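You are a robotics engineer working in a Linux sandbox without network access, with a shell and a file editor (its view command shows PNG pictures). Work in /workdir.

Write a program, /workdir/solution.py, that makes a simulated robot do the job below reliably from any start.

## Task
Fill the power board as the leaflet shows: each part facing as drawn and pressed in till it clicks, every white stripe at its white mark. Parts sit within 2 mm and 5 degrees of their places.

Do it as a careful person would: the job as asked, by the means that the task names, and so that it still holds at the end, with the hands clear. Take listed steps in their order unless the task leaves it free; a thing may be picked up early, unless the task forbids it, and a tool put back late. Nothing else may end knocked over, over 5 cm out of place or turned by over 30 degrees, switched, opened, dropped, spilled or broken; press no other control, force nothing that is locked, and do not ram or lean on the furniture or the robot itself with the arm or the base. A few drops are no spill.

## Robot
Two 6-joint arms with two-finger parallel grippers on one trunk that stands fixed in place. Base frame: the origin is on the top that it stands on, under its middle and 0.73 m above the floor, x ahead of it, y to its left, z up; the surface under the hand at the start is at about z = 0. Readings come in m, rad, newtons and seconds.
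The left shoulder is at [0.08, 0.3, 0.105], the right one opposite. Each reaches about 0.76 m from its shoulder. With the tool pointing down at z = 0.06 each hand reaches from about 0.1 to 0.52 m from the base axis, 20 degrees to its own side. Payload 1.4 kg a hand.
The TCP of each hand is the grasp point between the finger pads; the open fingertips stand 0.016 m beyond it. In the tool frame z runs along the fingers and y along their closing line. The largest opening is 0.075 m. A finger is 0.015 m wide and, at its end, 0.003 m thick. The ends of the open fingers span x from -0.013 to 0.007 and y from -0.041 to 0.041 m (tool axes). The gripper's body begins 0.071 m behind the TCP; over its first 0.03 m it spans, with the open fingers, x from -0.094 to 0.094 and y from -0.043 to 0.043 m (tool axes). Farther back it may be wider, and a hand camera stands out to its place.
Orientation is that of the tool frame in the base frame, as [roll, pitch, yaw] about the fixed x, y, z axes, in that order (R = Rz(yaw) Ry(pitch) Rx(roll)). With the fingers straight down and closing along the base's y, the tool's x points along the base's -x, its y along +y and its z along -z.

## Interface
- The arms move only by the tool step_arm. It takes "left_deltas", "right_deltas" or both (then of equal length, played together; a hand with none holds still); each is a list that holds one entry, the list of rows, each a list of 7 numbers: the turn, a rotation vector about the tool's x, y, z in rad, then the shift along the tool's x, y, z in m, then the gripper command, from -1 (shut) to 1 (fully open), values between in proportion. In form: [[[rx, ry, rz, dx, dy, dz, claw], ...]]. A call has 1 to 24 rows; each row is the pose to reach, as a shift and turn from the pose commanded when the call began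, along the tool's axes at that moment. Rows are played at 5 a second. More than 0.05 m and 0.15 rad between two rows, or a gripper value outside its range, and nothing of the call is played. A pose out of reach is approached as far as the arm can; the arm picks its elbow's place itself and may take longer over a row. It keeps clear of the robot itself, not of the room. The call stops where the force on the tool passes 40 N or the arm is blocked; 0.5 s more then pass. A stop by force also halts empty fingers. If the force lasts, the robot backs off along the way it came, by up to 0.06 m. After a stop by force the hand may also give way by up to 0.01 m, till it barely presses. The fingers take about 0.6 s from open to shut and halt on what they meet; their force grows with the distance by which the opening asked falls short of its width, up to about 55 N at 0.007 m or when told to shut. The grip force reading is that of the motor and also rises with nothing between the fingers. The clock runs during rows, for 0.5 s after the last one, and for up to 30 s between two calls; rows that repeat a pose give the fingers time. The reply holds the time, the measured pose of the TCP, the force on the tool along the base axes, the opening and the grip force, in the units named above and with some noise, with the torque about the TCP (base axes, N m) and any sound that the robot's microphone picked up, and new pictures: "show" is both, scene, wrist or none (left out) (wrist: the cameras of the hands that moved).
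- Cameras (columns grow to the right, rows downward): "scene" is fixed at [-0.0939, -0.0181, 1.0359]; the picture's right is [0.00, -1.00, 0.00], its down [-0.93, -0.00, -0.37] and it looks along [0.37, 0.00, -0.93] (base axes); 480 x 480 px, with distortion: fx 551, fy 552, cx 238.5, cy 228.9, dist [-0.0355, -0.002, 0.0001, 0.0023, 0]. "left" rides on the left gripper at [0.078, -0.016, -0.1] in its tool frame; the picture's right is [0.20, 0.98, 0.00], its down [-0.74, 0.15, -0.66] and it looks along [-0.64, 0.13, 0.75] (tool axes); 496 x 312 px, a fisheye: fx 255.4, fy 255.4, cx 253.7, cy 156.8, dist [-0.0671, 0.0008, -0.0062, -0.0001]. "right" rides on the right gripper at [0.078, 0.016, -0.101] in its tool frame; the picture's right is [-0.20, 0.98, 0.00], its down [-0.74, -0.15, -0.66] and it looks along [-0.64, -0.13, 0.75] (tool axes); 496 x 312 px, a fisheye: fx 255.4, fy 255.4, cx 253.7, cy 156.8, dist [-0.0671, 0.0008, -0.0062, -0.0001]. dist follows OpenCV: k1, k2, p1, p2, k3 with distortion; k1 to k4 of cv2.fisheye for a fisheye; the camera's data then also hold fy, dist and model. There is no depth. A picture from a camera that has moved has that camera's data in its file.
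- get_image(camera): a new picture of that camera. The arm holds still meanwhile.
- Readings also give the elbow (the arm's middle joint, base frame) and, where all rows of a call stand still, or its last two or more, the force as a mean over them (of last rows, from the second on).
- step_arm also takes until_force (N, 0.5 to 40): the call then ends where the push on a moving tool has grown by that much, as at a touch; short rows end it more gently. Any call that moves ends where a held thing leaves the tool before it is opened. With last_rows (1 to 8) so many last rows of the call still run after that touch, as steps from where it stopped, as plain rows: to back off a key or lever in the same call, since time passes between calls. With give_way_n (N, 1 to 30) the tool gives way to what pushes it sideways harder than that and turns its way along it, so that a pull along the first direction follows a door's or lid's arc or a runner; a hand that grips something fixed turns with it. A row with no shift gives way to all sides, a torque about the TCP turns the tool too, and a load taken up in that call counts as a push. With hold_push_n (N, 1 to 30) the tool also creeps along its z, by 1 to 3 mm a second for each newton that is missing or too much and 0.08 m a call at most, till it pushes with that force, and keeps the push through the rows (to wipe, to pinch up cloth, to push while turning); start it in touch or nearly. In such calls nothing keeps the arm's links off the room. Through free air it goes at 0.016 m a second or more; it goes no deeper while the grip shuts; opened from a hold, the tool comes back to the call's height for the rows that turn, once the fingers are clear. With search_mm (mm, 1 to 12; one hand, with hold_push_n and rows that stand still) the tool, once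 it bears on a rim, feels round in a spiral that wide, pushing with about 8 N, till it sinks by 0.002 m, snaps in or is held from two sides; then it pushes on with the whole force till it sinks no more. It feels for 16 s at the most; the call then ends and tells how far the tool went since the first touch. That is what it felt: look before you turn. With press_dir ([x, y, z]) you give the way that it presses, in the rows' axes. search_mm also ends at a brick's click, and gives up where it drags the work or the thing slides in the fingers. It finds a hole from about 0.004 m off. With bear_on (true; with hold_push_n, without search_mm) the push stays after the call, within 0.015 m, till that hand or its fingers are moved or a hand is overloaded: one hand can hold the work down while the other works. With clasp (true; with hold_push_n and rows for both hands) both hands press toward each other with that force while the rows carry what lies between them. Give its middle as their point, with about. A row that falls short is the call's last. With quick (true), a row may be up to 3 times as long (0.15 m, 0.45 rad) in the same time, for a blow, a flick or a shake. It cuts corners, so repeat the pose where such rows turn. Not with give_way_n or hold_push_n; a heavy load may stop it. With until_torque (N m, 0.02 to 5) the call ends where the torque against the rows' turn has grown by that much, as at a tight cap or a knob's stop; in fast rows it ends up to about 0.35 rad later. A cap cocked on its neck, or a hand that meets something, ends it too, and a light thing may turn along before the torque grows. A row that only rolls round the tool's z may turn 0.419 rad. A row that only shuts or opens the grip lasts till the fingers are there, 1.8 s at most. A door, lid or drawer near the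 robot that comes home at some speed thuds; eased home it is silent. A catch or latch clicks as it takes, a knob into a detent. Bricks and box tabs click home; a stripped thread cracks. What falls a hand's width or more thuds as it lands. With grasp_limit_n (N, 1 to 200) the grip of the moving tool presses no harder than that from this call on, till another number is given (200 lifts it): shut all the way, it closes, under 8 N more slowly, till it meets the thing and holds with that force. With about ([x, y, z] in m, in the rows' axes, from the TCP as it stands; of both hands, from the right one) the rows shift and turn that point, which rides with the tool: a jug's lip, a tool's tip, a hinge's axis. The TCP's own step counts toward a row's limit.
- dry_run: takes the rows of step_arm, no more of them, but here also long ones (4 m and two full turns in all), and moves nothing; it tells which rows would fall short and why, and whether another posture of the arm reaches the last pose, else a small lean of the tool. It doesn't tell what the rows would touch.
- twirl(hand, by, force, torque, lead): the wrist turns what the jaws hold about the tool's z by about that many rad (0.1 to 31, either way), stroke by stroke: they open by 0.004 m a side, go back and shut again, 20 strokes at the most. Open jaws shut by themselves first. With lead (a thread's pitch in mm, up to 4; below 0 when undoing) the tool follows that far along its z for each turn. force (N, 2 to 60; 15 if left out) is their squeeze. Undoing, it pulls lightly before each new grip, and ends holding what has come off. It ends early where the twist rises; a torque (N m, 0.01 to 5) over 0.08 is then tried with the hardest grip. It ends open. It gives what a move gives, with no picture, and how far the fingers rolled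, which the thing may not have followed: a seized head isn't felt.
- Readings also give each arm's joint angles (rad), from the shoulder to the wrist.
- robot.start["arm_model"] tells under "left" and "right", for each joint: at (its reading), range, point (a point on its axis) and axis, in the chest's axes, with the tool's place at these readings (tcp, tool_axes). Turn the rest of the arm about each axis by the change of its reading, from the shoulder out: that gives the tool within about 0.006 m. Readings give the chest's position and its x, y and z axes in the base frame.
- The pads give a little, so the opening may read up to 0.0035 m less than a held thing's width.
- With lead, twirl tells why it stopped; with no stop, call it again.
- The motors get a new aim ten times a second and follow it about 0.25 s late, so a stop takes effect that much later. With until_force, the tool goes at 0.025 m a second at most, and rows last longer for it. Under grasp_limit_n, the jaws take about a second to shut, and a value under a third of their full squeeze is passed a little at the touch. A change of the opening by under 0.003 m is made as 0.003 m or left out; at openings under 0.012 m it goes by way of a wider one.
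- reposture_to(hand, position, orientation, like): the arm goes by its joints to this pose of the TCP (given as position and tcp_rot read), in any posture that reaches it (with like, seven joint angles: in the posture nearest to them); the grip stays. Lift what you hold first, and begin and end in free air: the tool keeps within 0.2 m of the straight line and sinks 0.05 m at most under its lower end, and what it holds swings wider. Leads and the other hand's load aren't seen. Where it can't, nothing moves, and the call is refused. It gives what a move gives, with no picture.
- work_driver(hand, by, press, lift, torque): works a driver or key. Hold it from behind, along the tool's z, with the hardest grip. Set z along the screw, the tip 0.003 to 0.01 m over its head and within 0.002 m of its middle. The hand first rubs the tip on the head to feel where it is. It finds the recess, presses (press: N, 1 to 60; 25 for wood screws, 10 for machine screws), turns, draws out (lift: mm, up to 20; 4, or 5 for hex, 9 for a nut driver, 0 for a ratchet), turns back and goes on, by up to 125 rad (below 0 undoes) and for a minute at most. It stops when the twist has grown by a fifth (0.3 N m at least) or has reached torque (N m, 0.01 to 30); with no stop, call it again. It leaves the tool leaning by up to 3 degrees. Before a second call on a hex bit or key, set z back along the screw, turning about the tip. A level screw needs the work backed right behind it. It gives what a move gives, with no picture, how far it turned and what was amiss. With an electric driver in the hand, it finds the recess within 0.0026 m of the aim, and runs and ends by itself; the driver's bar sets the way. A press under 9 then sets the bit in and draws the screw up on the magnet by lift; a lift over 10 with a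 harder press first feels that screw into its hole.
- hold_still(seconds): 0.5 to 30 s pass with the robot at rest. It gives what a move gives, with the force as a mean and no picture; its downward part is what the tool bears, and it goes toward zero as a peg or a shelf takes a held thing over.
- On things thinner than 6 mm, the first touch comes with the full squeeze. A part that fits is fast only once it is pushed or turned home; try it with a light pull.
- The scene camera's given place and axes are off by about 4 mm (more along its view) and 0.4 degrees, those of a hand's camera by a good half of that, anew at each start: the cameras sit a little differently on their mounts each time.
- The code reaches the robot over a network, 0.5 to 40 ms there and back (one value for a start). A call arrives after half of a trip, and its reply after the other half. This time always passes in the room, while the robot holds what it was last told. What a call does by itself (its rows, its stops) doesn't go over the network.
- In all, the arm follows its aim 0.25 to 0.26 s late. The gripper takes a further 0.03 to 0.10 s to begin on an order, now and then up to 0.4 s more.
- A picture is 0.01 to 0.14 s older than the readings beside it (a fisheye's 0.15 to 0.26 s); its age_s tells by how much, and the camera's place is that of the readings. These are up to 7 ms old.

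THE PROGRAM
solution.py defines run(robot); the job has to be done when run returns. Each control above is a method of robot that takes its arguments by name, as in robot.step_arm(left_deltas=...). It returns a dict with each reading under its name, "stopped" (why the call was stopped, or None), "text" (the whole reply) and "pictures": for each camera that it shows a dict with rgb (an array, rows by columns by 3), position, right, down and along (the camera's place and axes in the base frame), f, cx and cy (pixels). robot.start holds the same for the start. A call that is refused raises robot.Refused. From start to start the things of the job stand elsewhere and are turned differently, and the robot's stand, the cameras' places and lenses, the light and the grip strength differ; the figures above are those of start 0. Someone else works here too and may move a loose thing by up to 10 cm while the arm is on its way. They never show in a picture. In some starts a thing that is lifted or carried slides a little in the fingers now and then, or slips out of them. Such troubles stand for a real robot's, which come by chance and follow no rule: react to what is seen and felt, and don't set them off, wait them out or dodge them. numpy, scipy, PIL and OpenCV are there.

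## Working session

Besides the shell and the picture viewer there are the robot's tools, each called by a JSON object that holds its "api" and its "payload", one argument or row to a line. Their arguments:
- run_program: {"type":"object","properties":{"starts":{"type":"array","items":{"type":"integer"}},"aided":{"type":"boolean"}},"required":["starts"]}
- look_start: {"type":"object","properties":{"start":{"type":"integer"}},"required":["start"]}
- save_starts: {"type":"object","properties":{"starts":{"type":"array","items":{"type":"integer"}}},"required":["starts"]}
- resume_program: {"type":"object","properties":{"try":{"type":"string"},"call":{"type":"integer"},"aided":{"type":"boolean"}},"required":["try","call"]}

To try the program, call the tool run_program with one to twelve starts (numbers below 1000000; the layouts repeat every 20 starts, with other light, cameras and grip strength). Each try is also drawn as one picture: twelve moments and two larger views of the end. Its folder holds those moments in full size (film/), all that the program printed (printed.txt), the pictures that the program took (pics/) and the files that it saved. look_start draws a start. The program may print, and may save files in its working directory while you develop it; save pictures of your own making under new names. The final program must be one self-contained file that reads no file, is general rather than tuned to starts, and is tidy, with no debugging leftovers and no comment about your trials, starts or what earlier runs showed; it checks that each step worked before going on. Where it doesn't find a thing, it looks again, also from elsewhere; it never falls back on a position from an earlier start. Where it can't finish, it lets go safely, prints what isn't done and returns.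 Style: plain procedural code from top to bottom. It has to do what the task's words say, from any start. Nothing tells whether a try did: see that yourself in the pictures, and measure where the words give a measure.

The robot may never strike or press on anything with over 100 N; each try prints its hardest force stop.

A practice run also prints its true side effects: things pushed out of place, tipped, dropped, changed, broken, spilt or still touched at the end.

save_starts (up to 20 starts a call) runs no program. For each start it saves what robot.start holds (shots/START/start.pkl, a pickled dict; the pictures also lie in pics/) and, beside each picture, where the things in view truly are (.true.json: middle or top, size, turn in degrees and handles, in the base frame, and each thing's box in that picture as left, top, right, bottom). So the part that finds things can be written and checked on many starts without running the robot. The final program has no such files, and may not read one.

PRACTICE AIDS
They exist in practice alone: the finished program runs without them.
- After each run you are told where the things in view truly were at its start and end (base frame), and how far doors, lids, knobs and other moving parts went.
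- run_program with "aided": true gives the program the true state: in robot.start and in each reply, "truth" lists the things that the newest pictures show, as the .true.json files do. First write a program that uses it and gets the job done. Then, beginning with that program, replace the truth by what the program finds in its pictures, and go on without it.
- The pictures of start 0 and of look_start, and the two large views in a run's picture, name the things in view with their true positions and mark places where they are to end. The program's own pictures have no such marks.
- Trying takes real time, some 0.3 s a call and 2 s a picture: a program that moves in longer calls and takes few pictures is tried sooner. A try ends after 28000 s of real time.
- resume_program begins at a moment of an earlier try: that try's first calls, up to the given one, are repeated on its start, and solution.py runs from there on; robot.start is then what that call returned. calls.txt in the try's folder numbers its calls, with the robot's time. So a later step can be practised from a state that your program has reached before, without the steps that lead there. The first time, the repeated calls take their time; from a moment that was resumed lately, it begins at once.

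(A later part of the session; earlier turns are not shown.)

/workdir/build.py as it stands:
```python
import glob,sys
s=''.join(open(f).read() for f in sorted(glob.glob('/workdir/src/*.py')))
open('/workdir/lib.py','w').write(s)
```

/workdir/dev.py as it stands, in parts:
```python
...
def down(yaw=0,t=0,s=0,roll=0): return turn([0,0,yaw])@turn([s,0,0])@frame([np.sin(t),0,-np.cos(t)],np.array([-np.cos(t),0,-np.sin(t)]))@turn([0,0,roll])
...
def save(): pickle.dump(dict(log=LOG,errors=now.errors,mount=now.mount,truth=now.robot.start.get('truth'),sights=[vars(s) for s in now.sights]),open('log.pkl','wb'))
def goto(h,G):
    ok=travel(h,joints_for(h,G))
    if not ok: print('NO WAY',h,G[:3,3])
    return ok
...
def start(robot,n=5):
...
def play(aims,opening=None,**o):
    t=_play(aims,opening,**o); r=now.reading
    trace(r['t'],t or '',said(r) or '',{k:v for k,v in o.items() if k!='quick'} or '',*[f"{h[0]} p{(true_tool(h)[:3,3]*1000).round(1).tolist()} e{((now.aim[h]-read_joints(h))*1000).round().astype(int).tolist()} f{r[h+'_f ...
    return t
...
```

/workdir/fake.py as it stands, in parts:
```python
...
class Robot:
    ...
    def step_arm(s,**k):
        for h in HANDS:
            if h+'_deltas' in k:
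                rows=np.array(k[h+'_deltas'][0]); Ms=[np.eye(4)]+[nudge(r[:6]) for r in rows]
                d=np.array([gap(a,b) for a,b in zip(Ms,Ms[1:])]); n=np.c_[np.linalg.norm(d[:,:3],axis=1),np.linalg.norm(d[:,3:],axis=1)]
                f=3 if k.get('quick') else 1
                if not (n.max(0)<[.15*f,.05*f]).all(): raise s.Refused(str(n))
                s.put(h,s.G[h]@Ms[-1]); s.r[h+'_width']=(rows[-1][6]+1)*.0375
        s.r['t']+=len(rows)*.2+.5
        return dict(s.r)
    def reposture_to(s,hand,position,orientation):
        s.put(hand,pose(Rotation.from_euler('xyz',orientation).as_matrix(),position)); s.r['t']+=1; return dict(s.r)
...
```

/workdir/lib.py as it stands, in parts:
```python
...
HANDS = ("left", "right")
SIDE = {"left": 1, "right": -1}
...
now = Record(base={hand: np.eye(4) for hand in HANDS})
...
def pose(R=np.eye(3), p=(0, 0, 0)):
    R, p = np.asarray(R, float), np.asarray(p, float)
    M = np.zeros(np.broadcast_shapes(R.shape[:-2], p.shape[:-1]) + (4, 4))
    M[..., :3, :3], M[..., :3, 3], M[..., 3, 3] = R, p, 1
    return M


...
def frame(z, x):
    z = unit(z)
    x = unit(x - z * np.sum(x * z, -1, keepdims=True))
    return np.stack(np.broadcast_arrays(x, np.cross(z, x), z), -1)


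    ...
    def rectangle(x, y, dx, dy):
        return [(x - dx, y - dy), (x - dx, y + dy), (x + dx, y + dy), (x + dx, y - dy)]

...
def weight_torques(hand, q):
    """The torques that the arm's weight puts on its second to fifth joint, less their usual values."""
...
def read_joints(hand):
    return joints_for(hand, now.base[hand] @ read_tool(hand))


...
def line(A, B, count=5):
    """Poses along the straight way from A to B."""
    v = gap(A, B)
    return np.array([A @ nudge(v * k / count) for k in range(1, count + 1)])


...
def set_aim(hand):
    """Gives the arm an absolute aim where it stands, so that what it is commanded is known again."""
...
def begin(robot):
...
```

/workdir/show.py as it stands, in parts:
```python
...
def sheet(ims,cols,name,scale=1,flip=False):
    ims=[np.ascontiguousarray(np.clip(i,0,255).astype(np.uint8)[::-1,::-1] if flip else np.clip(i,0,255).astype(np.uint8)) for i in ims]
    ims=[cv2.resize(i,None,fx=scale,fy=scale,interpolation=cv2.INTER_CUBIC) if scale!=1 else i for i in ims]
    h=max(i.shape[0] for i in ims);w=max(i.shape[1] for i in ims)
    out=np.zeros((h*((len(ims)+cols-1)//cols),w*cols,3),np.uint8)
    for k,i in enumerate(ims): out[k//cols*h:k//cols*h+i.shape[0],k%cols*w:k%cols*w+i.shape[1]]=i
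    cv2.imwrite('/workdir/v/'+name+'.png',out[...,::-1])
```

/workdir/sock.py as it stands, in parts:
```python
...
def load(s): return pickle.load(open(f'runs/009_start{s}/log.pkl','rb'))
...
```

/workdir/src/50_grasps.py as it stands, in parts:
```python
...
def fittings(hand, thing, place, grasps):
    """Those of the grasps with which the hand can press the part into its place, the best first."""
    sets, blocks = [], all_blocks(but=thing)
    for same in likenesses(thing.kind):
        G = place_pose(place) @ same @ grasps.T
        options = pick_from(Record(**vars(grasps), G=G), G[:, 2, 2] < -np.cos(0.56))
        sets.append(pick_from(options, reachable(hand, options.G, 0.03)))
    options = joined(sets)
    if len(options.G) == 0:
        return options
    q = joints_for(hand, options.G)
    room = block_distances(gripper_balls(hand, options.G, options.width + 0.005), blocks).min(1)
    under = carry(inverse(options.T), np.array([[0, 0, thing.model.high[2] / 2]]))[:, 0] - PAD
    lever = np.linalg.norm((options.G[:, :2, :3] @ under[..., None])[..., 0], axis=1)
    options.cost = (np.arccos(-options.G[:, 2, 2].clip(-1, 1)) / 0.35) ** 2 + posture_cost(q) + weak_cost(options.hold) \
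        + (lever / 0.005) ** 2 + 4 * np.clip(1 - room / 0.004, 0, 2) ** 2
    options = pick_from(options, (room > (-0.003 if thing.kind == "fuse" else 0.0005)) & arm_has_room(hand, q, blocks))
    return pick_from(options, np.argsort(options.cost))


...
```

```bash
cd /workdir; python - <<'E'
def sub(f,a,b):
    s=open(f).read(); assert a in s,(f,a); open(f,'w').write(s.replace(a,b))
sub('src/50_grasps.py','Record(**vars(grasps), G=G)','Record(**vars(grasps) | {"G": G})')
sub('fake.py',"s.r[h+'_width']=(rows[-1][6]+1)*.0375","s.r[h+'_width']=(rows[-1][6]+1)*.0375 if rows[-1][6]>-1 else s.shut(h)")
sub('fake.py',"    def reposture_to","""    def shut(s,h):
        import inspect
        for f in inspect.stack():
            L=f.frame.f_locals
            if f.function=='pick': return float(L['grasp'].width)
            if f.function=='hand_over' and h==L['taker']: return float(L['pair'].take.width)
        return s.r[h+'_width']
    def reposture_to""")
E
cat > ed.py <<'E'
def sub(f,a,b,n=None):
    f=__import__('glob').glob('/workdir/src/'+f+'*')[0] if f[0].isdigit() else '/workdir/'+f
    s=open(f).read(); assert a in s,(f,a); assert n is not None or s.count(a)==1,('many',f,a); open(f,'w').write(s.replace(a,b))
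def swap(f,name,new):
    import re
    f=__import__('glob').glob('/workdir/src/'+f+'*')[0]; s=open(f).read()
    m=re.search(r'^(@cache\n)?def '+name+r'\(.*?(?=\n\n\n|\Z)',s,re.S|re.M); assert m,name
    tail=s[m.end():]; new=new.strip('\n')
    open(f,'w').write(s[:m.start()]+new+(tail if new and tail else '\n' if new else tail.lstrip('\n')))
E
python build.py; for s in 0 19; do python fake.py $s | tail -n +2; done
```

```text
fuse 10 turn[1.7,0.5,-0.6] shift[1.8,-3.1,17.1] []
fuse 25 turn[1.7,0.5,-0.6] shift[1.8,-3.1,17.1] []
 end turn[1.7,0.5,-0.6] shift[1.8,-3.1,17.1]
relay 10 turn[-0.5,1.3,-0.8] shift[-1.7,-0.3,-1.1] []
relay 25 turn[-0.5,1.3,-0.8] shift[-1.7,-0.3,-1.1] []
 end turn[-0.5,1.3,-0.8] shift[-1.7,-0.3,-1.1]
sim 158.80000000000015 cpu 9.581477642059326
control card 10 turn[-0.3,1.3,-0.8] shift[-1.6,0.2,-0.4] []
control card 25 turn[-0.3,1.3,-0.8] shift[-1.6,0.2,-0.4] []
 end turn[-0.3,1.3,-0.8] shift[-1.6,0.2,-0.4]
rectifier 10 turn[1.1,0.3,1.0] shift[2.2,3.5,-0.6] []
rectifier 25 turn[1.1,0.3,1.0] shift[2.2,3.5,-0.6] []
 end turn[1.1,0.3,1.0] shift[2.2,3.5,-0.6]
sim 178.3000000000002 cpu 11.972898244857788
```

{"api": "run_program", "payload": {
  "starts": [0,5,8,19],
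  "aided": true
}}

```text
start 0: the program ran to its end; ended at 137 s after 105 calls; force stops 0; side effects: none; picture: runs/010_start0/film.png
truly, at the start (base frame, m): striped capacitor middle [0.519, 0.27, 0.018], turned 100.0 degrees; striped capacitor middle [0.243, 0.341, 0.018], turned -178.0 degrees; striped capacitor middle [0.388, 0.305, 0.018], turned 48.0 degrees; board relay middle [0.465, 0.085, 0.008], turned -165.0 degrees; board relay middle [0.235, 0.142, 0.008], turned -107.0 degrees; ring choke middle [0.47, -0.06, 0.008], turned -154.0 degrees; finned rectifier middle [0.359, -0.29, 0.016], turned 151.0 degrees; board transformer middle [0.496, -0.326, 0.022], turned 3.0 degrees; terminal block middle [0.163, -0.032, 0.008], turned 64.0 degrees; cartridge fuse middle [0.206, -0.041, 0.005], turned 95.0 degrees; cartridge fuse middle [0.135, -0.192, 0.005], turned 118.0 degrees; control card middle [0.166, -0.116, 0.006], turned -45.0 degrees; gas nozzle middle [0.36, 0.4, 0.039], turned -90.0 degrees; pink parts pad middle [0.363, 0.187, 0.006], turned -94.0 degrees; grey parts pad middle [0.35, -0.205, 0.011], turned -90.0 degrees; fan housing middle [0.36, -0.405, 0.021], turned -90.0 degrees
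truly, at the end (base frame, m): striped capacitor middle [0.519, 0.27, 0.018], turned 100.0 degrees; striped capacitor middle [0.243, 0.341, 0.018], turned -178.0 degrees; striped capacitor middle [0.388, 0.305, 0.018], turned 48.0 degrees; board relay middle [0.296, 0.085, 0.034], turned -91.0 degrees; board relay middle [0.235, 0.142, 0.008], turned -107.0 degrees; ring choke middle [0.47, -0.06, 0.008], turned -154.0 degrees; finned rectifier middle [0.359, -0.29, 0.016], turned 151.0 degrees; board transformer middle [0.496, -0.326, 0.022], turned 3.0 degrees; terminal block middle [0.163, -0.032, 0.008], turned 64.0 degrees; cartridge fuse middle [0.206, -0.041, 0.005], turned 95.0 degrees; cartridge fuse middle [0.135, -0.192, 0.005], turned 118.0 degrees; control card middle [0.166, -0.116, 0.006], turned -45.0 degrees; gas nozzle middle [0.36, 0.4, 0.039], turned -90.0 degrees; copper contact tip middle [0.26, 0.455, 0.021], turned -90.0 degrees; pink parts pad middle [0.363, 0.187, 0.006], turned -94.0 degrees; contact tip rack middle [0.26, 0.455, 0.006], turned -90.0 degrees
l 66 l 68 l 60 l 68 r 57 r 2 r 59 r 59 [348, 1, 21, 2, -5, 11, 7, 59, -12, -16, -3, 2, 1, 2, 1, 0, 0, 0, 7, 7, 5, -15, 0, 13, 2, -1, -7, 8, 7, 3, -22, 16, -8, 0, 1, -1, 0, 1, 0, 0, 5, 8, -4, -12, 0, 1, -2, -2]
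fuse pick failed
relay 10 turn[2.4,1.2,1.0] shift[-1.7,0.1,3.2] []
relay 25 turn[4.5,0.2,1.2] shift[-1.9,0.1,2.3] []
 end turn[1.4,1.8,1.0] shift[-1.7,-1.1,4.2]

start 5: the program ran to its end; ended at 121 s after 92 calls; force stops 0; side effects: none; picture: runs/010_start5/film.png
truly, at the start (base frame, m): striped capacitor middle [0.2, 0.14, 0.018], turned -99.0 degrees; striped capacitor middle [0.503, 0.092, 0.018], turned 127.0 degrees; striped capacitor middle [0.348, 0.305, 0.018], turned 139.0 degrees; board relay middle [0.509, 0.267, 0.008], turned -119.0 degrees; board relay middle [0.471, 0.019, 0.008], turned -179.0 degrees; ring choke middle [0.258, 0.147, 0.028], turned -118.0 degrees; finned rectifier middle [0.16, -0.22, 0.013], turned -138.0 degrees; board transformer middle [0.462, -0.305, 0.022], turned -134.0 degrees; terminal block middle [0.209, 0.0, 0.008], turned -141.0 degrees; cartridge fuse middle [0.255, 0.023, 0.005], turned 88.0 degrees; cartridge fuse middle [0.382, -0.302, 0.005], turned -40.0 degrees; control card middle [0.183, -0.091, 0.006], turned 166.0 degrees; gas nozzle middle [0.36, 0.4, 0.039], turned -90.0 degrees; pink parts pad middle [0.346, 0.207, 0.006], turned -93.0 degrees; grey parts pad middle [0.35, -0.205, 0.011], turned -90.0 degrees; fan housing middle [0.36, -0.405, 0.021], turned -90.0 degrees
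truly, at the end (base frame, m): striped capacitor middle [0.2, 0.14, 0.018], turned -99.0 degrees; striped capacitor middle [0.503, 0.092, 0.018], turned 127.0 degrees; striped capacitor middle [0.348, 0.305, 0.018], turned 139.0 degrees; board relay middle [0.509, 0.267, 0.008], turned -119.0 degrees; board relay middle [0.471, 0.019, 0.008], turned -179.0 degrees; ring choke middle [0.247, 0.156, 0.028], turned -122.0 degrees; finned rectifier middle [0.16, -0.22, 0.013], turned -138.0 degrees; board transformer middle [0.462, -0.305, 0.022], turned -134.0 degrees; terminal block middle [0.26, -0.081, 0.013], turned -86.0 degrees; cartridge fuse middle [0.255, 0.023, 0.005], turned 88.0 degrees; cartridge fuse middle [0.382, -0.302, 0.005], turned -40.0 degrees; control card middle [0.183, -0.091, 0.006], turned 166.0 degrees; grey parts pad middle [0.35, -0.205, 0.011], turned -90.0 degrees; pink parts pad middle [0.339, 0.21, 0.006], turned -96.0 degrees; push rivet middle [0.24, -0.372, 0.014], turned -90.0 degrees; power board leaflet middle [0.624, 0.0, 0.133], turned -90.0 degrees
l 55 l 1 l 55 l 62 r 66 r 50 r 63 r 67 [352, 2, 21, 1, -6, 11, -3, -58, -12, -14, 2, 2, 4, -3, -1, -3, 1, -1, 5, 7, 5, -18, 0, -14, 1, 0, -10, 7, 0, -14, -15, 89, -2, 2, 1, 2, 0, -2, 1, 0, 6, 5, -5, -19, -1, -2, -1, 0]
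terminal block 10 turn[0.9,2.3,0.6] shift[-2.2,0.6,2.9] []
terminal block 25 turn[0.6,1.0,1.3] shift[-2.1,0.1,1.0] []
 end turn[0.7,-1.6,0.1] shift[-1.8,-1.0,2.3]
choke no plan

start 8: the program ran to its end; ended at 177 s after 137 calls; force stops 0; side effects: none; picture: runs/010_start8/film.png
truly, at the start (base frame, m): striped capacitor middle [0.169, 0.128, 0.018], turned 75.0 degrees; striped capacitor middle [0.349, 0.337, 0.018], turned 96.0 degrees; striped capacitor middle [0.278, 0.324, 0.018], turned -166.0 degrees; board relay middle [0.5, 0.195, 0.008], turned 116.0 degrees; board relay middle [0.194, -0.021, 0.008], turned -109.0 degrees; ring choke middle [0.478, 0.259, 0.008], turned 47.0 degrees; finned rectifier middle [0.18, -0.12, 0.013], turned 81.0 degrees; board transformer middle [0.465, 0.018, 0.022], turned -111.0 degrees; terminal block middle [0.134, -0.23, 0.008], turned -174.0 degrees; cartridge fuse middle [0.246, -0.053, 0.005], turned 11.0 degrees; cartridge fuse middle [0.506, -0.301, 0.005], turned 178.0 degrees; control card middle [0.237, 0.1, 0.006], turned 167.0 degrees; gas nozzle middle [0.36, 0.4, 0.039], turned -90.0 degrees; pink parts pad middle [0.35, 0.205, 0.006], turned -90.0 degrees; grey parts pad middle [0.35, -0.205, 0.011], turned -90.0 degrees; fan housing middle [0.36, -0.405, 0.021], turned -90.0 degrees
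truly, at the end (base frame, m): striped capacitor middle [0.169, 0.128, 0.018], turned 75.0 degrees; striped capacitor middle [0.349, 0.337, 0.018], turned 96.0 degrees; striped capacitor middle [0.278, 0.324, 0.018], turned -166.0 degrees; board relay middle [0.5, 0.195, 0.008], turned 116.0 degrees; board relay middle [0.194, -0.021, 0.008], turned -109.0 degrees; ring choke middle [0.478, 0.259, 0.008], turned 47.0 degrees; finned rectifier middle [0.18, -0.12, 0.013], turned 81.0 degrees; board transformer middle [0.344, 0.071, 0.042], turned -89.0 degrees; terminal block middle [0.134, -0.23, 0.008], turned -174.0 degrees; cartridge fuse middle [0.288, -0.015, 0.035], turned 88.0 degrees; cartridge fuse middle [0.506, -0.301, 0.005], turned 178.0 degrees; control card middle [0.237, 0.1, 0.006], turned 167.0 degrees; gas nozzle middle [0.36, 0.4, 0.039], turned -90.0 degrees; copper contact tip middle [0.26, 0.455, 0.021], turned -90.0 degrees; pink parts pad middle [0.35, 0.205, 0.006], turned -90.0 degrees; contact tip rack middle [0.26, 0.455, 0.006], turned -90.0 degrees
l 56 l 60 l 1 l 63 r 71 r 55 r 68 r 64 [349, 0, 21, 3, 4, 7, 4, 25, 8, -64, -1, 2, 2, 0, -1, 2, 0, 0, 5, 7, 4, -11, 0, 6, -2, -1, 6, 7, 5, 23, 33, -10, 0, -3, -2, -1, 0, -1, 0, 0, 7, 5, -5, -16, 0, 5, 2, 0]
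fuse 10 turn[0.2,0.2,-0.2] shift[-0.4,-1.6,9.4] []
fuse 25 turn[-0.7,1.9,-0.1] shift[-0.4,-1.8,7.7] []
 end turn[2.0,2.1,-0.4] shift[-0.1,-4.1,8.9]
transformer 10 turn[-0.2,-0.1,0.1] shift[-1.1,-3.5,3.9] []
transformer 25 turn[0.0,-1.6,0.2] shift[-2.1,-1.9,2.0] []
 end turn[0.1,-0.8,-0.5] shift[-1.3,-4.0,4.2]

start 19: the program ran to its end; ended at 187 s after 144 calls; force stops 0; side effects: none; picture: runs/010_start19/film.png
truly, at the start (base frame, m): striped capacitor middle [0.464, 0.052, 0.018], turned 54.0 degrees; striped capacitor middle [0.492, 0.379, 0.018], turned -34.0 degrees; striped capacitor middle [0.185, 0.277, 0.018], turned -24.0 degrees; board relay middle [0.199, 0.156, 0.008], turned -127.0 degrees; board relay middle [0.476, 0.198, 0.008], turned 11.0 degrees; ring choke middle [0.411, 0.383, 0.013], turned 12.0 degrees; finned rectifier middle [0.137, -0.109, 0.013], turned 3.0 degrees; board transformer middle [0.171, -0.012, 0.022], turned 10.0 degrees; terminal block middle [0.501, -0.069, 0.008], turned -72.0 degrees; cartridge fuse middle [0.254, -0.021, 0.005], turned 133.0 degrees; cartridge fuse middle [0.151, 0.165, 0.005], turned 103.0 degrees; control card middle [0.313, -0.128, 0.018], turned -91.0 degrees; fan housing middle [0.36, -0.305, 0.021], turned -90.0 degrees; pink parts pad middle [0.35, 0.305, 0.006], turned -90.0 degrees; push rivet middle [0.24, -0.272, 0.014], turned -90.0 degrees; push rivet middle [0.24, -0.317, 0.014], turned -90.0 degrees
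truly, at the end (base frame, m): striped capacitor middle [0.464, 0.052, 0.018], turned 54.0 degrees; striped capacitor middle [0.492, 0.379, 0.018], turned -34.0 degrees; striped capacitor middle [0.185, 0.277, 0.018], turned -24.0 degrees; board relay middle [0.199, 0.156, 0.008], turned -127.0 degrees; board relay middle [0.476, 0.198, 0.008], turned 11.0 degrees; ring choke middle [0.411, 0.383, 0.013], turned 12.0 degrees; finned rectifier middle [0.397, 0.029, 0.043], turned -90.0 degrees; board transformer middle [0.171, -0.012, 0.022], turned 10.0 degrees; terminal block middle [0.501, -0.069, 0.008], turned -72.0 degrees; cartridge fuse middle [0.254, -0.021, 0.005], turned 133.0 degrees; cartridge fuse middle [0.151, 0.165, 0.005], turned 103.0 degrees; control card middle [0.337, 0.034, 0.044], turned -90.0 degrees; push rivet middle [0.24, -0.407, 0.014], turned -90.0 degrees; push rivet middle [0.24, -0.362, 0.014], turned -90.0 degrees; grey parts pad middle [0.362, -0.109, 0.011], turned -89.0 degrees; shaft cap middle [0.27, -0.49, 0.006], turned -90.0 degrees
l 58 l 64 l 66 l 62 r 59 r 47 r 67 r 67 [351, 95, 21, -5, -6, 6, 1, -23, -47, -1, -2, 1, 1, 0, 1, -1, 1, 0, 5, 6, 6, -17, 0, -3, 1, -1, 4, 4, 2, -24, 29, -13, -3, -1, 0, -1, 1, 1, 1, 0, 5, 9, -6, -15, 0, -8, -1, -1]
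control card 10 turn[1.5,-0.9,0.5] shift[-1.0,1.7,1.5] ['heard: snap']
control card 25 turn[4.0,-1.6,0.9] shift[-1.6,4.1,0.6] []
 end turn[3.6,-0.8,0.5] shift[0.8,1.9,2.9]
rectifier 10 turn[-0.3,-0.9,0.3] shift[-2.1,1.4,4.3] []
rectifier 25 turn[-2.6,-2.6,-0.1] shift[-2.6,1.2,3.4] []
 end turn[-0.9,0.3,-0.9] shift[-2.5,0.6,5.3]
```

```bash
cd /workdir; sed -n '/PLAN relay/,$p' runs/010_start0/trace.txt | cut -c1-230
```

```text
PLAN relay left
58.8    l p[124.1,-179.7,55.3] e[2,17,-26,22,9,3] f[0.4,-2.4,-1.3] w43.0 g0.1
61.8    l p[465.6,83.9,71.2] e[6,46,-13,16,18,-10] f[0.6,-0.1,1.9] w43.0 g0.0
  fit#2 pick/run relay s0.68 m66 turn[0.5,-1.1,-0.7] shift[-0.3,-0.3,-0.3]
64.2    l p[464.0,79.8,48.4] e[8,42,-26,24,32,8] f[-7.0,4.8,-1.6] w43.0 g0.1
65.1    l p[462.7,80.9,41.7] e[8,45,-31,26,42,9] f[-6.4,3.7,-1.3] w43.0 g0.0
66.0    l p[463.1,82.4,42.1] e[7,48,-37,29,41,7] f[-5.8,4.7,-1.8] w43.0 g0.0
  fit#3 pick/run relay s0.53 m59 turn[-0.0,-0.1,0.1] shift[0.3,-0.0,0.1]
68.2    l p[458.3,82.5,17.8] e[0,24,6,-23,17,-2] f[5.0,-3.4,6.1] w42.9 g0.0
69.1    l p[458.3,83.4,17.9] e[1,32,-25,-33,32,-3] f[-3.8,1.7,1.2] w42.9 g0.1
70.0    l p[473.3,74.3,20.1] e[2,35,-15,6,35,-13] f[-1.2,1.2,0.7] w43.0 g0.1
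70.9    l p[472.1,75.8,18.5] e[-2,38,16,44,40,-13] f[6.4,-4.6,7.5] w42.9 g0.0
71.8    l p[470.8,76.5,18.4] e[-2,41,16,79,44,-13] f[3.8,-2.8,4.3] w42.8 g0.1
73.1    l p[459.9,84.8,17.8] e[-2,36,17,23,37,-10] f[0.3,-0.7,3.0] w28.1 g54.8
75.5    l p[462.6,80.1,74.1] e[3,49,-36,27,29,2] f[-7.1,4.5,-2.9] w28.1 g55.3
  fit#4 hold_look/pick relay s0.65 m72 turn[1.7,4.3,0.9] shift[-0.3,-0.3,6.6]
77.2    r p[299.4,-422.8,174.1] e[-1,6,-6,8,5,-3] f[-0.9,0.7,-1.1] w30.2 g0.0
81.3    l p[245.1,89.9,113.0] e[-10,-10,10,-13,-23,5] f[1.7,-1.3,0.4] w28.1 g54.8
85.7    r p[216.7,35.0,164.7] e[12,-12,13,-14,18,-5] f[1.1,3.6,2.3] w30.2 g0.0
  fit#5 hand_over/run relay s0.99 m19 turn[-2.8,-2.7,0.7] shift[1.5,-0.8,-0.3]
88.1    r p[224.5,50.9,141.3] e[3,13,12,-8,16,-2] f[-0.2,-0.4,2.6] w30.2 g0.0
89.0    r p[225.2,49.8,144.0] e[5,-14,-14,11,12,12] f[0.2,0.1,-1.5] w30.2 g0.0
89.9    r p[224.3,50.2,143.7] e[6,-13,-17,14,-7,10] f[1.1,-0.6,-3.2] w30.2 g0.1
  fit#6 hand_over/run relay s0.99 m21 turn[-0.9,-4.9,0.1] shift[2.1,0.5,-0.5]
92.0    r p[233.9,65.3,122.0] e[-6,10,15,-18,-12,-11] f[-0.7,1.3,2.3] w30.2 g0.0
93.0    r p[236.9,65.3,125.9] e[0,-14,10,-11,-3,-2] f[-0.6,4.1,0.3] w30.2 g0.1
93.9    r p[235.7,65.3,125.0] e[9,-15,-16,14,19,11] f[0.1,-0.3,-2.0] w30.2 g0.1
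94.8    r p[234.7,64.7,124.8] e[12,-14,-19,10,23,11] f[0.7,-0.3,-2.8] w30.2 g0.1
95.7    r p[233.9,66.1,127.2] e[10,-13,-17,-10,21,13] f[0.3,-0.6,-2.6] w30.2 g0.0
97.0    r p[234.1,65.8,127.4] e[9,-14,-15,-13,17,12] f[1.1,0.2,-0.7] w14.9 g55.6
98.3    l p[247.0,92.2,113.5] e[0,-6,7,-14,-19,6] f[3.1,1.1,0.8] w38.0 g0.0
100.8    l p[238.7,130.1,144.9] e[-8,-7,-21,14,-19,-15] f[0.0,-0.8,-3.0] w38.0 g0.0
  fit#7 hold_look/hand_over relay s0.65 m18 turn[0.6,3.0,0.0] shift[-0.9,0.5,-5.5]
103.2    l p[300.5,419.8,165.3] e[-8,11,-26,20,7,-21] f[-3.1,-2.3,-2.7] w38.0 g0.0
105.9    r p[293.9,82.3,113.5] e[-5,26,-28,15,-12,7] f[-3.6,-7.2,-3.3] w14.9 g55.2
  fit#8 hold_look/line_up relay s0.56 m42 turn[-0.1,0.5,1.0] shift[0.2,0.7,-0.8]
108.5    r p[294.2,81.9,62.8] e[2,-33,19,-15,10,4] f[3.7,4.5,-0.3] w14.9 g54.8
109.5    r p[295.2,82.0,66.4] e[4,-36,20,-14,5,-10] f[4.8,6.2,1.3] w14.9 g55.0
110.3    r p[294.7,81.3,67.7] e[6,-28,7,-7,-11,-7] f[4.1,6.1,0.4] w14.9 g54.9
111.3    r p[293.7,83.8,70.5] e[6,14,0,0,-6,11] f[-2.7,-6.3,-1.9] w14.9 g55.1
112.2    r p[293.4,83.2,69.0] e[5,13,20,-15,11,10] f[-0.2,0.1,1.1] w14.9 g55.0
  fit#9 hold_look/line_up relay s0.62 m47 turn[-1.0,0.0,0.0] shift[0.1,-0.3,-0.0]
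113.3    r p[292.5,81.0,58.2] e[-2,-35,16,-18,-8,-4] f[3.2,5.8,2.1] w14.9 g55.2
114.2    r p[294.1,83.7,71.2] e[-4,-25,-14,-12,-7,10] f[0.5,1.4,-1.5] w14.9 g54.9
115.1    r p[294.1,81.6,70.9] e[-4,24,-17,8,9,11] f[-3.6,-4.9,-1.0] w14.9 g55.2
116.0    r p[294.6,81.9,65.3] e[2,18,-15,-9,8,7] f[-2.7,-4.8,-1.6] w14.9 g55.5
  fit#10 hold_look/line_up relay s0.70 m45 turn[0.6,0.1,0.1] shift[-0.2,0.0,-0.1]
117.1    r p[295.1,81.0,67.2] e[6,23,-25,15,10,8] f[-3.4,-5.6,-2.0] w14.9 g54.4
118.0    r p[294.7,81.3,69.1] e[9,28,-28,13,13,9] f[-2.3,-7.1,-1.0] w14.9 g55.0
119.0    r p[294.9,83.9,67.2] e[6,19,-17,-12,7,9] f[-3.4,-8.1,-2.4] w14.9 g55.0
119.8    r p[295.0,84.1,66.3] e[-2,-22,19,-10,-9,9] f[2.5,4.7,1.3] w14.9 g55.2
  fit#11 hold_look/insert relay s0.67 m45 turn[1.1,0.2,0.0] shift[-0.1,0.2,0.0]
HOVER turn[1.2,-0.0,0.0] shift[1.0,2.2,12.0]
121.8    r p[294.6,82.7,62.6] e[-1,-25,20,-13,-4,2] f[2.4,5.9,0.9] w14.9 g54.8
DOWN turn[0.9,0.1,0.0] shift[0.4,0.6,7.8]
123.5    r p[293.8,82.3,58.1] e[-2,-23,17,-14,-4,2] f[2.7,6.2,2.5] w14.9 g55.2
DOWN turn[0.8,0.2,0.1] shift[-0.4,0.1,3.3]
125.2    r p[293.1,82.3,57.9] e[-3,-7,10,-11,-5,0] f[3.6,5.8,3.9] w14.9 g54.1
DOWN turn[1.2,-0.1,0.0] shift[-1.0,0.3,3.1]
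127.2    r p[293.3,82.3,58.1] e[-3,26,26,-27,-3,-1] f[0.9,3.3,8.4] w14.9 g54.6
DOWN turn[1.3,0.0,0.0] shift[-0.8,0.4,3.4]
  fit#12 hold_look/insert relay s0.78 m42 turn[0.8,1.5,0.7] shift[-0.7,-0.3,0.2]
TOUCH turn[2.1,1.5,0.8] shift[-1.5,0.0,3.2]
129.9   {'hold_push_n': 10, 'press_dir': [0.17523754343883896, 0.06463696553987934, 0.9824020898060618]} r p[292.7,82.4,57.4] e[-4,31,15,-17,-6,-3] f[1.7,4.4,11.5] w14.9 g55.0
  fit#13 hold_look/insert relay s0.80 m43 turn[0.1,-0.0,0.3] shift[-0.1,-0.2,0.3]
PUSHED 10 turn[2.4,1.2,1.0] shift[-1.7,0.1,3.2]
132.7   {'hold_push_n': 25, 'press_dir': [0.17868864030982828, 0.06826554673538102, 0.9815346071092677]} r p[292.0,81.6,55.2] e[-4,75,-66,55,-5,-3] f[-1.5,-0.4,22.7] w14.9 g55.4
  fit#14 hold_look/insert relay s0.79 m42 turn[0.3,-0.0,0.1] shift[-0.0,-0.1,0.4]
PUSHED 25 turn[4.5,0.2,1.2] shift[-1.9,0.1,2.3]
135.1    r p[292.6,81.1,58.8] e[-1,6,1,-2,-2,1] f[0.8,2.4,1.3] w22.8 g0.1
137.4    r p[288.2,72.7,92.4] e[-2,-28,-20,14,0,-1] f[-0.1,0.2,-2.9] w22.8 g0.0
  fit#15 insert/run relay s1.15 m43 turn[-3.2,1.8,-0.3] shift[-0.8,-0.8,-0.8]
END turn[1.4,1.8,1.0] shift[-1.7,-1.1,4.2]
```

```bash
cd /workdir; cp solution.py exp_insert.py; cat > solution.py <<'E'
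import sys; sys.path.insert(0,'/workdir')
from dev import *
def run(robot):
    begin(robot); now.first_errors[:2]=[.35,0]; D=[]
    for h in HANDS: set_aim(h)
    for k,(r,t,z,roll) in enumerate(((.45,.15,.13,0),(.33,0,.13,1),(.2,0,.13,-1),(.52,.6,.15,.5))):
        for h in HANDS: goto(h,pose(down(0,t,0,roll*SIDE[h]),[.06+r,.3*SIDE[h],z]))
        base={h:read_joints(h) for h in HANDS}; sg=np.array([1,1,-1,1,1,1])
        amp=np.array([.4,1.5,1.3,.8,.8,.8])
        seq=np.r_[np.arange(0,.041,.004),np.arange(.036,-.041,-.004),np.arange(-.036,.041,.004),-.04,.04,-.03,.03,.032,.034,.035,.036,.037,.038,.039,.04,.04,.04]
        for a in seq:
            play({h:[base[h]+a*sg*amp] for h in HANDS})
            for h in HANDS: D.append([k,SIDE[h],now.reading['t'],*now.aim[h],*read_joints(h)])
    np.save('joints.npy',D)
E
python fake.py 0
```

```text
sim 203.99999999999918 cpu 1.0257482528686523
```

{"api": "run_program", "payload": {
  "starts": [0,5]
}}

```text
start 0: the program crashed; ended at 6 s after 5 calls; force stops 0; side effects: none; picture: runs/011_start0/film.png
truly, at the start (base frame, m): striped capacitor middle [0.519, 0.27, 0.018], turned 100.0 degrees; striped capacitor middle [0.243, 0.341, 0.018], turned -178.0 degrees; striped capacitor middle [0.388, 0.305, 0.018], turned 48.0 degrees; board relay middle [0.465, 0.085, 0.008], turned -165.0 degrees; board relay middle [0.235, 0.142, 0.008], turned -107.0 degrees; ring choke middle [0.47, -0.06, 0.008], turned -154.0 degrees; finned rectifier middle [0.359, -0.29, 0.016], turned 151.0 degrees; board transformer middle [0.496, -0.326, 0.022], turned 3.0 degrees; terminal block middle [0.163, -0.032, 0.008], turned 64.0 degrees; cartridge fuse middle [0.206, -0.041, 0.005], turned 95.0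 degrees; cartridge fuse middle [0.135, -0.192, 0.005], turned 118.0 degrees; control card middle [0.166, -0.116, 0.006], turned -45.0 degrees; gas nozzle middle [0.36, 0.4, 0.039], turned -90.0 degrees; pink parts pad middle [0.363, 0.187, 0.006], turned -94.0 degrees; grey parts pad middle [0.35, -0.205, 0.011], turned -90.0 degrees; fan housing middle [0.36, -0.405, 0.021], turned -90.0 degrees
truly, at the end (base frame, m): striped capacitor middle [0.519, 0.27, 0.018], turned 100.0 degrees; striped capacitor middle [0.243, 0.341, 0.018], turned -178.0 degrees; striped capacitor middle [0.388, 0.305, 0.018], turned 48.0 degrees; board relay middle [0.465, 0.085, 0.008], turned -165.0 degrees; board relay middle [0.235, 0.142, 0.008], turned -107.0 degrees; ring choke middle [0.47, -0.06, 0.008], turned -154.0 degrees; finned rectifier middle [0.359, -0.29, 0.016], turned 151.0 degrees; board transformer middle [0.496, -0.326, 0.022], turned 3.0 degrees; terminal block middle [0.163, -0.032, 0.008], turned 64.0 degrees; cartridge fuse middle [0.206, -0.041, 0.005], turned 95.0 degrees; cartridge fuse middle [0.135, -0.192, 0.005], turned 118.0 degrees; control card middle [0.166, -0.116, 0.006], turned -45.0 degrees; fan housing middle [0.36, -0.405, 0.021], turned -90.0 degrees; gas nozzle middle [0.36, 0.4, 0.039], turned -90.0 degrees; torch head leaflet middle [0.626, 0.54, 0.133], turned -89.0 degrees; grey parts pad middle [0.35, -0.205, 0.011], turned -90.0 degrees
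Traceback (most recent call last):
  File "solution.py", line 12, in run
    play({h:[base[h]+a*sg*amp] for h in HANDS})
    ~~~~^^^^^^^^^^^^^^^^^^^^^^^^^^^^^^^^^^^^^^^
  File "/workdir/dev.py", line 56, in play
    t=_play(aims,opening,**o); r=now.reading
  File "/workdir/lib.py", line 884, in play
    reply = note(now.robot.step_arm(**{hand + "_deltas": [rows[:last - first]] for hand, rows in deltas.items()}, **options))
                 ~~~~~~~~~~~~~~~~~~^^^^^^^^^^^^^^^^^^^^^^^^^^^^^^^^^^^^^^^^^^^^^^^^^^^^^^^^^^^^^^^^^^^^^^^^^^^^^^^^^^^^^^^^^
Refused: row 1 steps farther than a row can; nothing moved

start 5: the program ran to its end; ended at 221 s after 270 calls; force stops 0; side effects: none; picture: runs/011_start5/film.png
truly, at the start (base frame, m): striped capacitor middle [0.2, 0.14, 0.018], turned -99.0 degrees; striped capacitor middle [0.503, 0.092, 0.018], turned 127.0 degrees; striped capacitor middle [0.348, 0.305, 0.018], turned 139.0 degrees; board relay middle [0.509, 0.267, 0.008], turned -119.0 degrees; board relay middle [0.471, 0.019, 0.008], turned -179.0 degrees; ring choke middle [0.258, 0.147, 0.028], turned -118.0 degrees; finned rectifier middle [0.16, -0.22, 0.013], turned -138.0 degrees; board transformer middle [0.462, -0.305, 0.022], turned -134.0 degrees; terminal block middle [0.209, 0.0, 0.008], turned -141.0 degrees; cartridge fuse middle [0.255, 0.023, 0.005], turned 88.0 degrees; cartridge fuse middle [0.382, -0.302, 0.005], turned -40.0 degrees; control card middle [0.183, -0.091, 0.006], turned 166.0 degrees; gas nozzle middle [0.36, 0.4, 0.039], turned -90.0 degrees; pink parts pad middle [0.346, 0.207, 0.006], turned -93.0 degrees; grey parts pad middle [0.35, -0.205, 0.011], turned -90.0 degrees; fan housing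 middle [0.36, -0.405, 0.021], turned -90.0 degrees
truly, at the end (base frame, m): striped capacitor middle [0.2, 0.14, 0.018], turned -99.0 degrees; striped capacitor middle [0.503, 0.092, 0.018], turned 127.0 degrees; striped capacitor middle [0.348, 0.305, 0.018], turned 139.0 degrees; board relay middle [0.509, 0.267, 0.008], turned -119.0 degrees; board relay middle [0.471, 0.019, 0.008], turned -179.0 degrees; ring choke middle [0.247, 0.156, 0.028], turned -122.0 degrees; finned rectifier middle [0.16, -0.22, 0.013], turned -138.0 degrees; board transformer middle [0.462, -0.305, 0.022], turned -134.0 degrees; terminal block middle [0.209, 0.0, 0.008], turned -141.0 degrees; cartridge fuse middle [0.255, 0.023, 0.005], turned 88.0 degrees; cartridge fuse middle [0.382, -0.302, 0.005], turned -40.0 degrees; control card middle [0.183, -0.091, 0.006], turned 166.0 degrees; torch head leaflet middle [0.624, 0.54, 0.133], turned -90.0 degrees; gas nozzle middle [0.36, 0.4, 0.039], turned -90.0 degrees; fan housing middle [0.36, -0.405, 0.021], turned -90.0 degrees; grey parts pad middle [0.35, -0.205, 0.011], turned -90.0 degrees
```

```bash
cd /workdir; cat > plot.py <<'E'
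import cv2,numpy as np
def panel(curves,w=200,h=170,title='',lim=None):
    im=np.full((h,w,3),255,np.uint8); A=np.concatenate([c for c in curves]); lo,hi=(A.min(0),A.max(0)) if lim is None else map(np.array,lim)
    f=lambda c:((np.array(c,float)-lo)/(hi-lo+1e-12)*[w-10,-(h-20)]+[5,h-5]).astype(np.int32)
    z=f([0,0]); cv2.line(im,(0,z[1]),(w,z[1]),(200,200,200)); cv2.line(im,(z[0],0),(z[0],h),(200,200,200))
    for c,col in zip(curves,[(255,0,0),(0,0,255),(0,150,0),(200,120,0),(0,0,0),(200,0,200)]*9):
        cv2.polylines(im,[f(c)],False,col)
        for p in f(c): cv2.circle(im,p,1,col,-1)
    cv2.putText(im,title,(2,10),0,.35,(0,0,0)); cv2.rectangle(im,(0,0),(w-1,h-1),(150,150,150)); return im
E
python - <<'E'
from lib import *
import plot,show
D=np.load('runs/011_start5/joints.npy'); ims=[]
for k in range(4):
    for j in range(6):
        cs=[]
        for s in (1,-1):
            d=D[(D[:,0]==k)&(D[:,1]==s)]; a=d[:,3+j]; r=d[:,9+j]
            cs.append(np.c_[r-a[0],a-r]*1000)
        A=np.concatenate(cs); tq=np.r_[0,weight_torques('left',d[0,9:])+[7.5,5.3,.4,0],0][j]
        ims.append(plot.panel(cs,title=f'j{j+1} x{np.ptp(A[:,0]):.0f} y{A[:,1].min():.0f},{A[:,1].max():.0f} T{tq:.1f}'))
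show.sheet(ims,6,'a')
E
```

```text
(no output)
```

View /workdir/v/a.png

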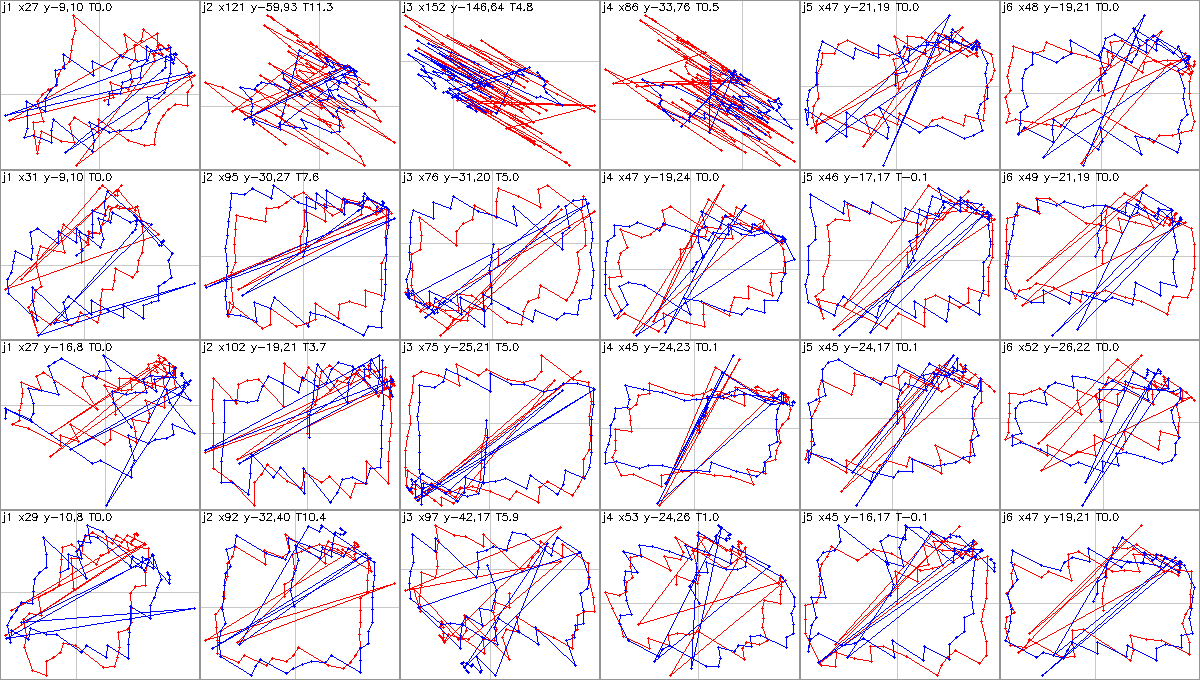

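```bash
cd /workdir; python - <<'E'
from lib import *
import pickle
D=np.load('runs/011_start5/joints.npy')
for k in (1,2):
  d=D[(D[:,0]==k)&(D[:,1]==-1)]
  for j in (0,1,2,3,4):
    a=d[:,3+j]; r=d[:,9+j]; sl=np.r_[14:31,54:65]
    print(k,'j',j+1,' '.join(f'{x:.0f}/{y:.0f}' for x,y in zip(np.diff(r,prepend=r[0])[sl]*1000,(a-r)[sl]*1000)))
print(D[[0,1,130,131],9:].round(2))
for s in range(4):
    st=pickle.load(open(f'shots/{s}/start.pkl','rb'))
    for h in HANDS:
        q=np.array(st[h+'_joint angles'])[[0,1,3,4,5,6]]; now.reading=st
        print(q,((read_joints(h)-q)*1000).round(1),st[h+'_position'],st[h+'_tcp_rot'])
E
```

```text
1 j 1 -1/-3 0/-4 -1/-5 -1/-5 0/-6 -3/-5 -0/-6 -2/-6 -3/-4 0/-6 -4/-4 -1/-5 1/-7 -6/-3 0/-4 1/-7 -5/-3 13/4 0/4 0/5 0/5 -0/6 4/2 0/2 -0/3 0/3 -0/3 -0/3
1 j 2 -0/-5 0/-11 -0/-17 -2/-21 0/-27 -6/-27 -3/-30 -10/-26 -9/-23 -7/-21 -1/-27 -17/-16 -2/-20 -8/-18 1/-25 -8/-22 -6/-22 58/17 2/18 0/21 0/22 0/24 8/17 0/18 0/19 0/21 0/20 0/20
1 j 3 0/2 0/7 1/11 8/8 0/14 7/12 1/16 10/11 7/9 8/6 -1/13 20/-2 -0/3 3/5 -2/12 3/14 5/15 -46/-20 -2/-20 -1/-22 0/-23 -1/-24 -9/-16 -1/-17 -1/-17 -0/-18 -1/-18 -1/-17
1 j 4 -1/-4 0/-7 -1/-9 -3/-9 0/-12 -4/-11 -1/-13 -4/-12 -6/-9 -4/-8 1/-13 -11/-5 -4/-4 -2/-5 2/-10 -2/-12 -2/-13 15/15 6/11 1/12 0/12 1/13 5/8 1/8 1/8 0/9 0/8 0/8
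1 j 5 -1/-1 0/-4 -0/-7 -1/-9 0/-12 -7/-8 -0/-11 -0/-14 -8/-9 0/-13 -7/-9 -2/-11 -1/-13 -8/-8 -1/-10 -1/-13 -6/-10 18/14 4/11 -0/13 0/14 0/15 5/10 2/9 0/10 -0/11 0/11 0/11
2 j 1 0/1 3/-5 -3/-3 0/-5 -1/-5 -1/-5 -1/-6 -3/-5 0/-7 1/-9 -0/-10 -0/-12 -4/-9 -1/-9 -8/-3 -3/-1 -0/-2 15/2 0/2 0/3 0/3 0/3 0/4 1/4 -1/5 0/5 0/5 0/5
2 j 2 -0/-4 -1/-9 -6/-10 -2/-13 -8/-12 -5/-13 -3/-16 -3/-19 -15/-10 1/-16 -13/-9 -3/-12 -12/-6 -1/-11 -1/-16 -9/-13 -6/-13 67/14 0/17 3/17 0/19 0/20 11/10 -1/12 0/14 0/15 0/15 0/14
2 j 3 0/-4 -1/2 1/6 -0/12 6/11 3/13 1/17 8/14 9/10 -0/15 8/12 5/12 7/10 5/10 3/12 5/12 7/11 -46/-22 -5/-19 -3/-18 0/-20 -1/-20 -4/-17 0/-19 -0/-20 -1/-21 0/-21 -1/-20
2 j 4 0/-0 0/-4 -2/-5 0/-9 -1/-11 -0/-13 -2/-15 -5/-13 -6/-11 -1/-13 -4/-13 -3/-13 -5/-12 -3/-12 -2/-12 -5/-10 -3/-11 14/17 10/9 2/8 0/9 0/10 3/7 1/7 -0/8 0/8 0/8 0/8
2 j 5 -0/0 1/-5 -2/-6 1/-10 -3/-11 -2/-12 -3/-13 -3/-13 -5/-11 -0/-14 -3/-14 -1/-16 -5/-15 -1/-17 -9/-11 -5/-10 -1/-12 18/15 5/12 1/13 0/13 -0/14 2/13 1/13 -0/14 -0/15 0/15 -0/15
[[-0.    0.99  0.4   1.55  1.57 -0.01]
 [-0.01  0.94  0.39  1.53  1.57 -0.  ]
 [ 0.1   0.29  1.46  1.37  1.56 -0.9 ]
 [ 0.1   0.34  1.42  1.4   1.56 -0.9 ]]
[0.009 0.442 1.347 1.363 1.559 0.014] [-1.1 -0.3 -1.9  2.6 -0.9 -0.5] [0.3984, 0.2946, 0.1098] [-3.129, -0.011, -3.136]
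[0.009 0.452 1.285 1.428 1.562 0.012] [-1.  -0.1 -0.4  0.  -0.1 -0.4] [0.3973, -0.2953, 0.1219] [3.133, -0.023, 3.138]
[0.009 0.44  1.332 1.381 1.56  0.014] [ 0.9 -1.6  0.3 -0.2  0.1  1.5] [0.3977, 0.2942, 0.1142] [-3.131, -0.01, -3.136]
[0.009 0.452 1.283 1.426 1.562 0.012] [-0.7  1.3 -0.9  1.1 -0.  -0.1] [0.3981, -0.2952, 0.1219] [3.133, -0.021, 3.138]
[0.009 0.44  1.332 1.382 1.559 0.012] [ 0.1 -0.1 -0.3  1.9  0.   0.7] [0.3971, 0.2944, 0.114] [-3.13, -0.014, -3.138]
[0.009 0.454 1.283 1.426 1.559 0.016] [-0.6 -2.   1.4 -2.   1.9  0. ] [0.3983, -0.2948, 0.1217] [3.132, -0.019, 3.134]
[0.01  0.436 1.337 1.381 1.557 0.012] [ 0.5 -1.   1.  -2.6 -0.9  0.1] [0.3969, 0.2935, 0.114] [-3.127, -0.01, -3.14]
[0.009 0.452 1.285 1.426 1.559 0.016] [-0.6  0.6 -0.7  1.5  0.9 -1. ] [0.3975, -0.2947, 0.1217] [3.131, -0.023, 3.135]
```

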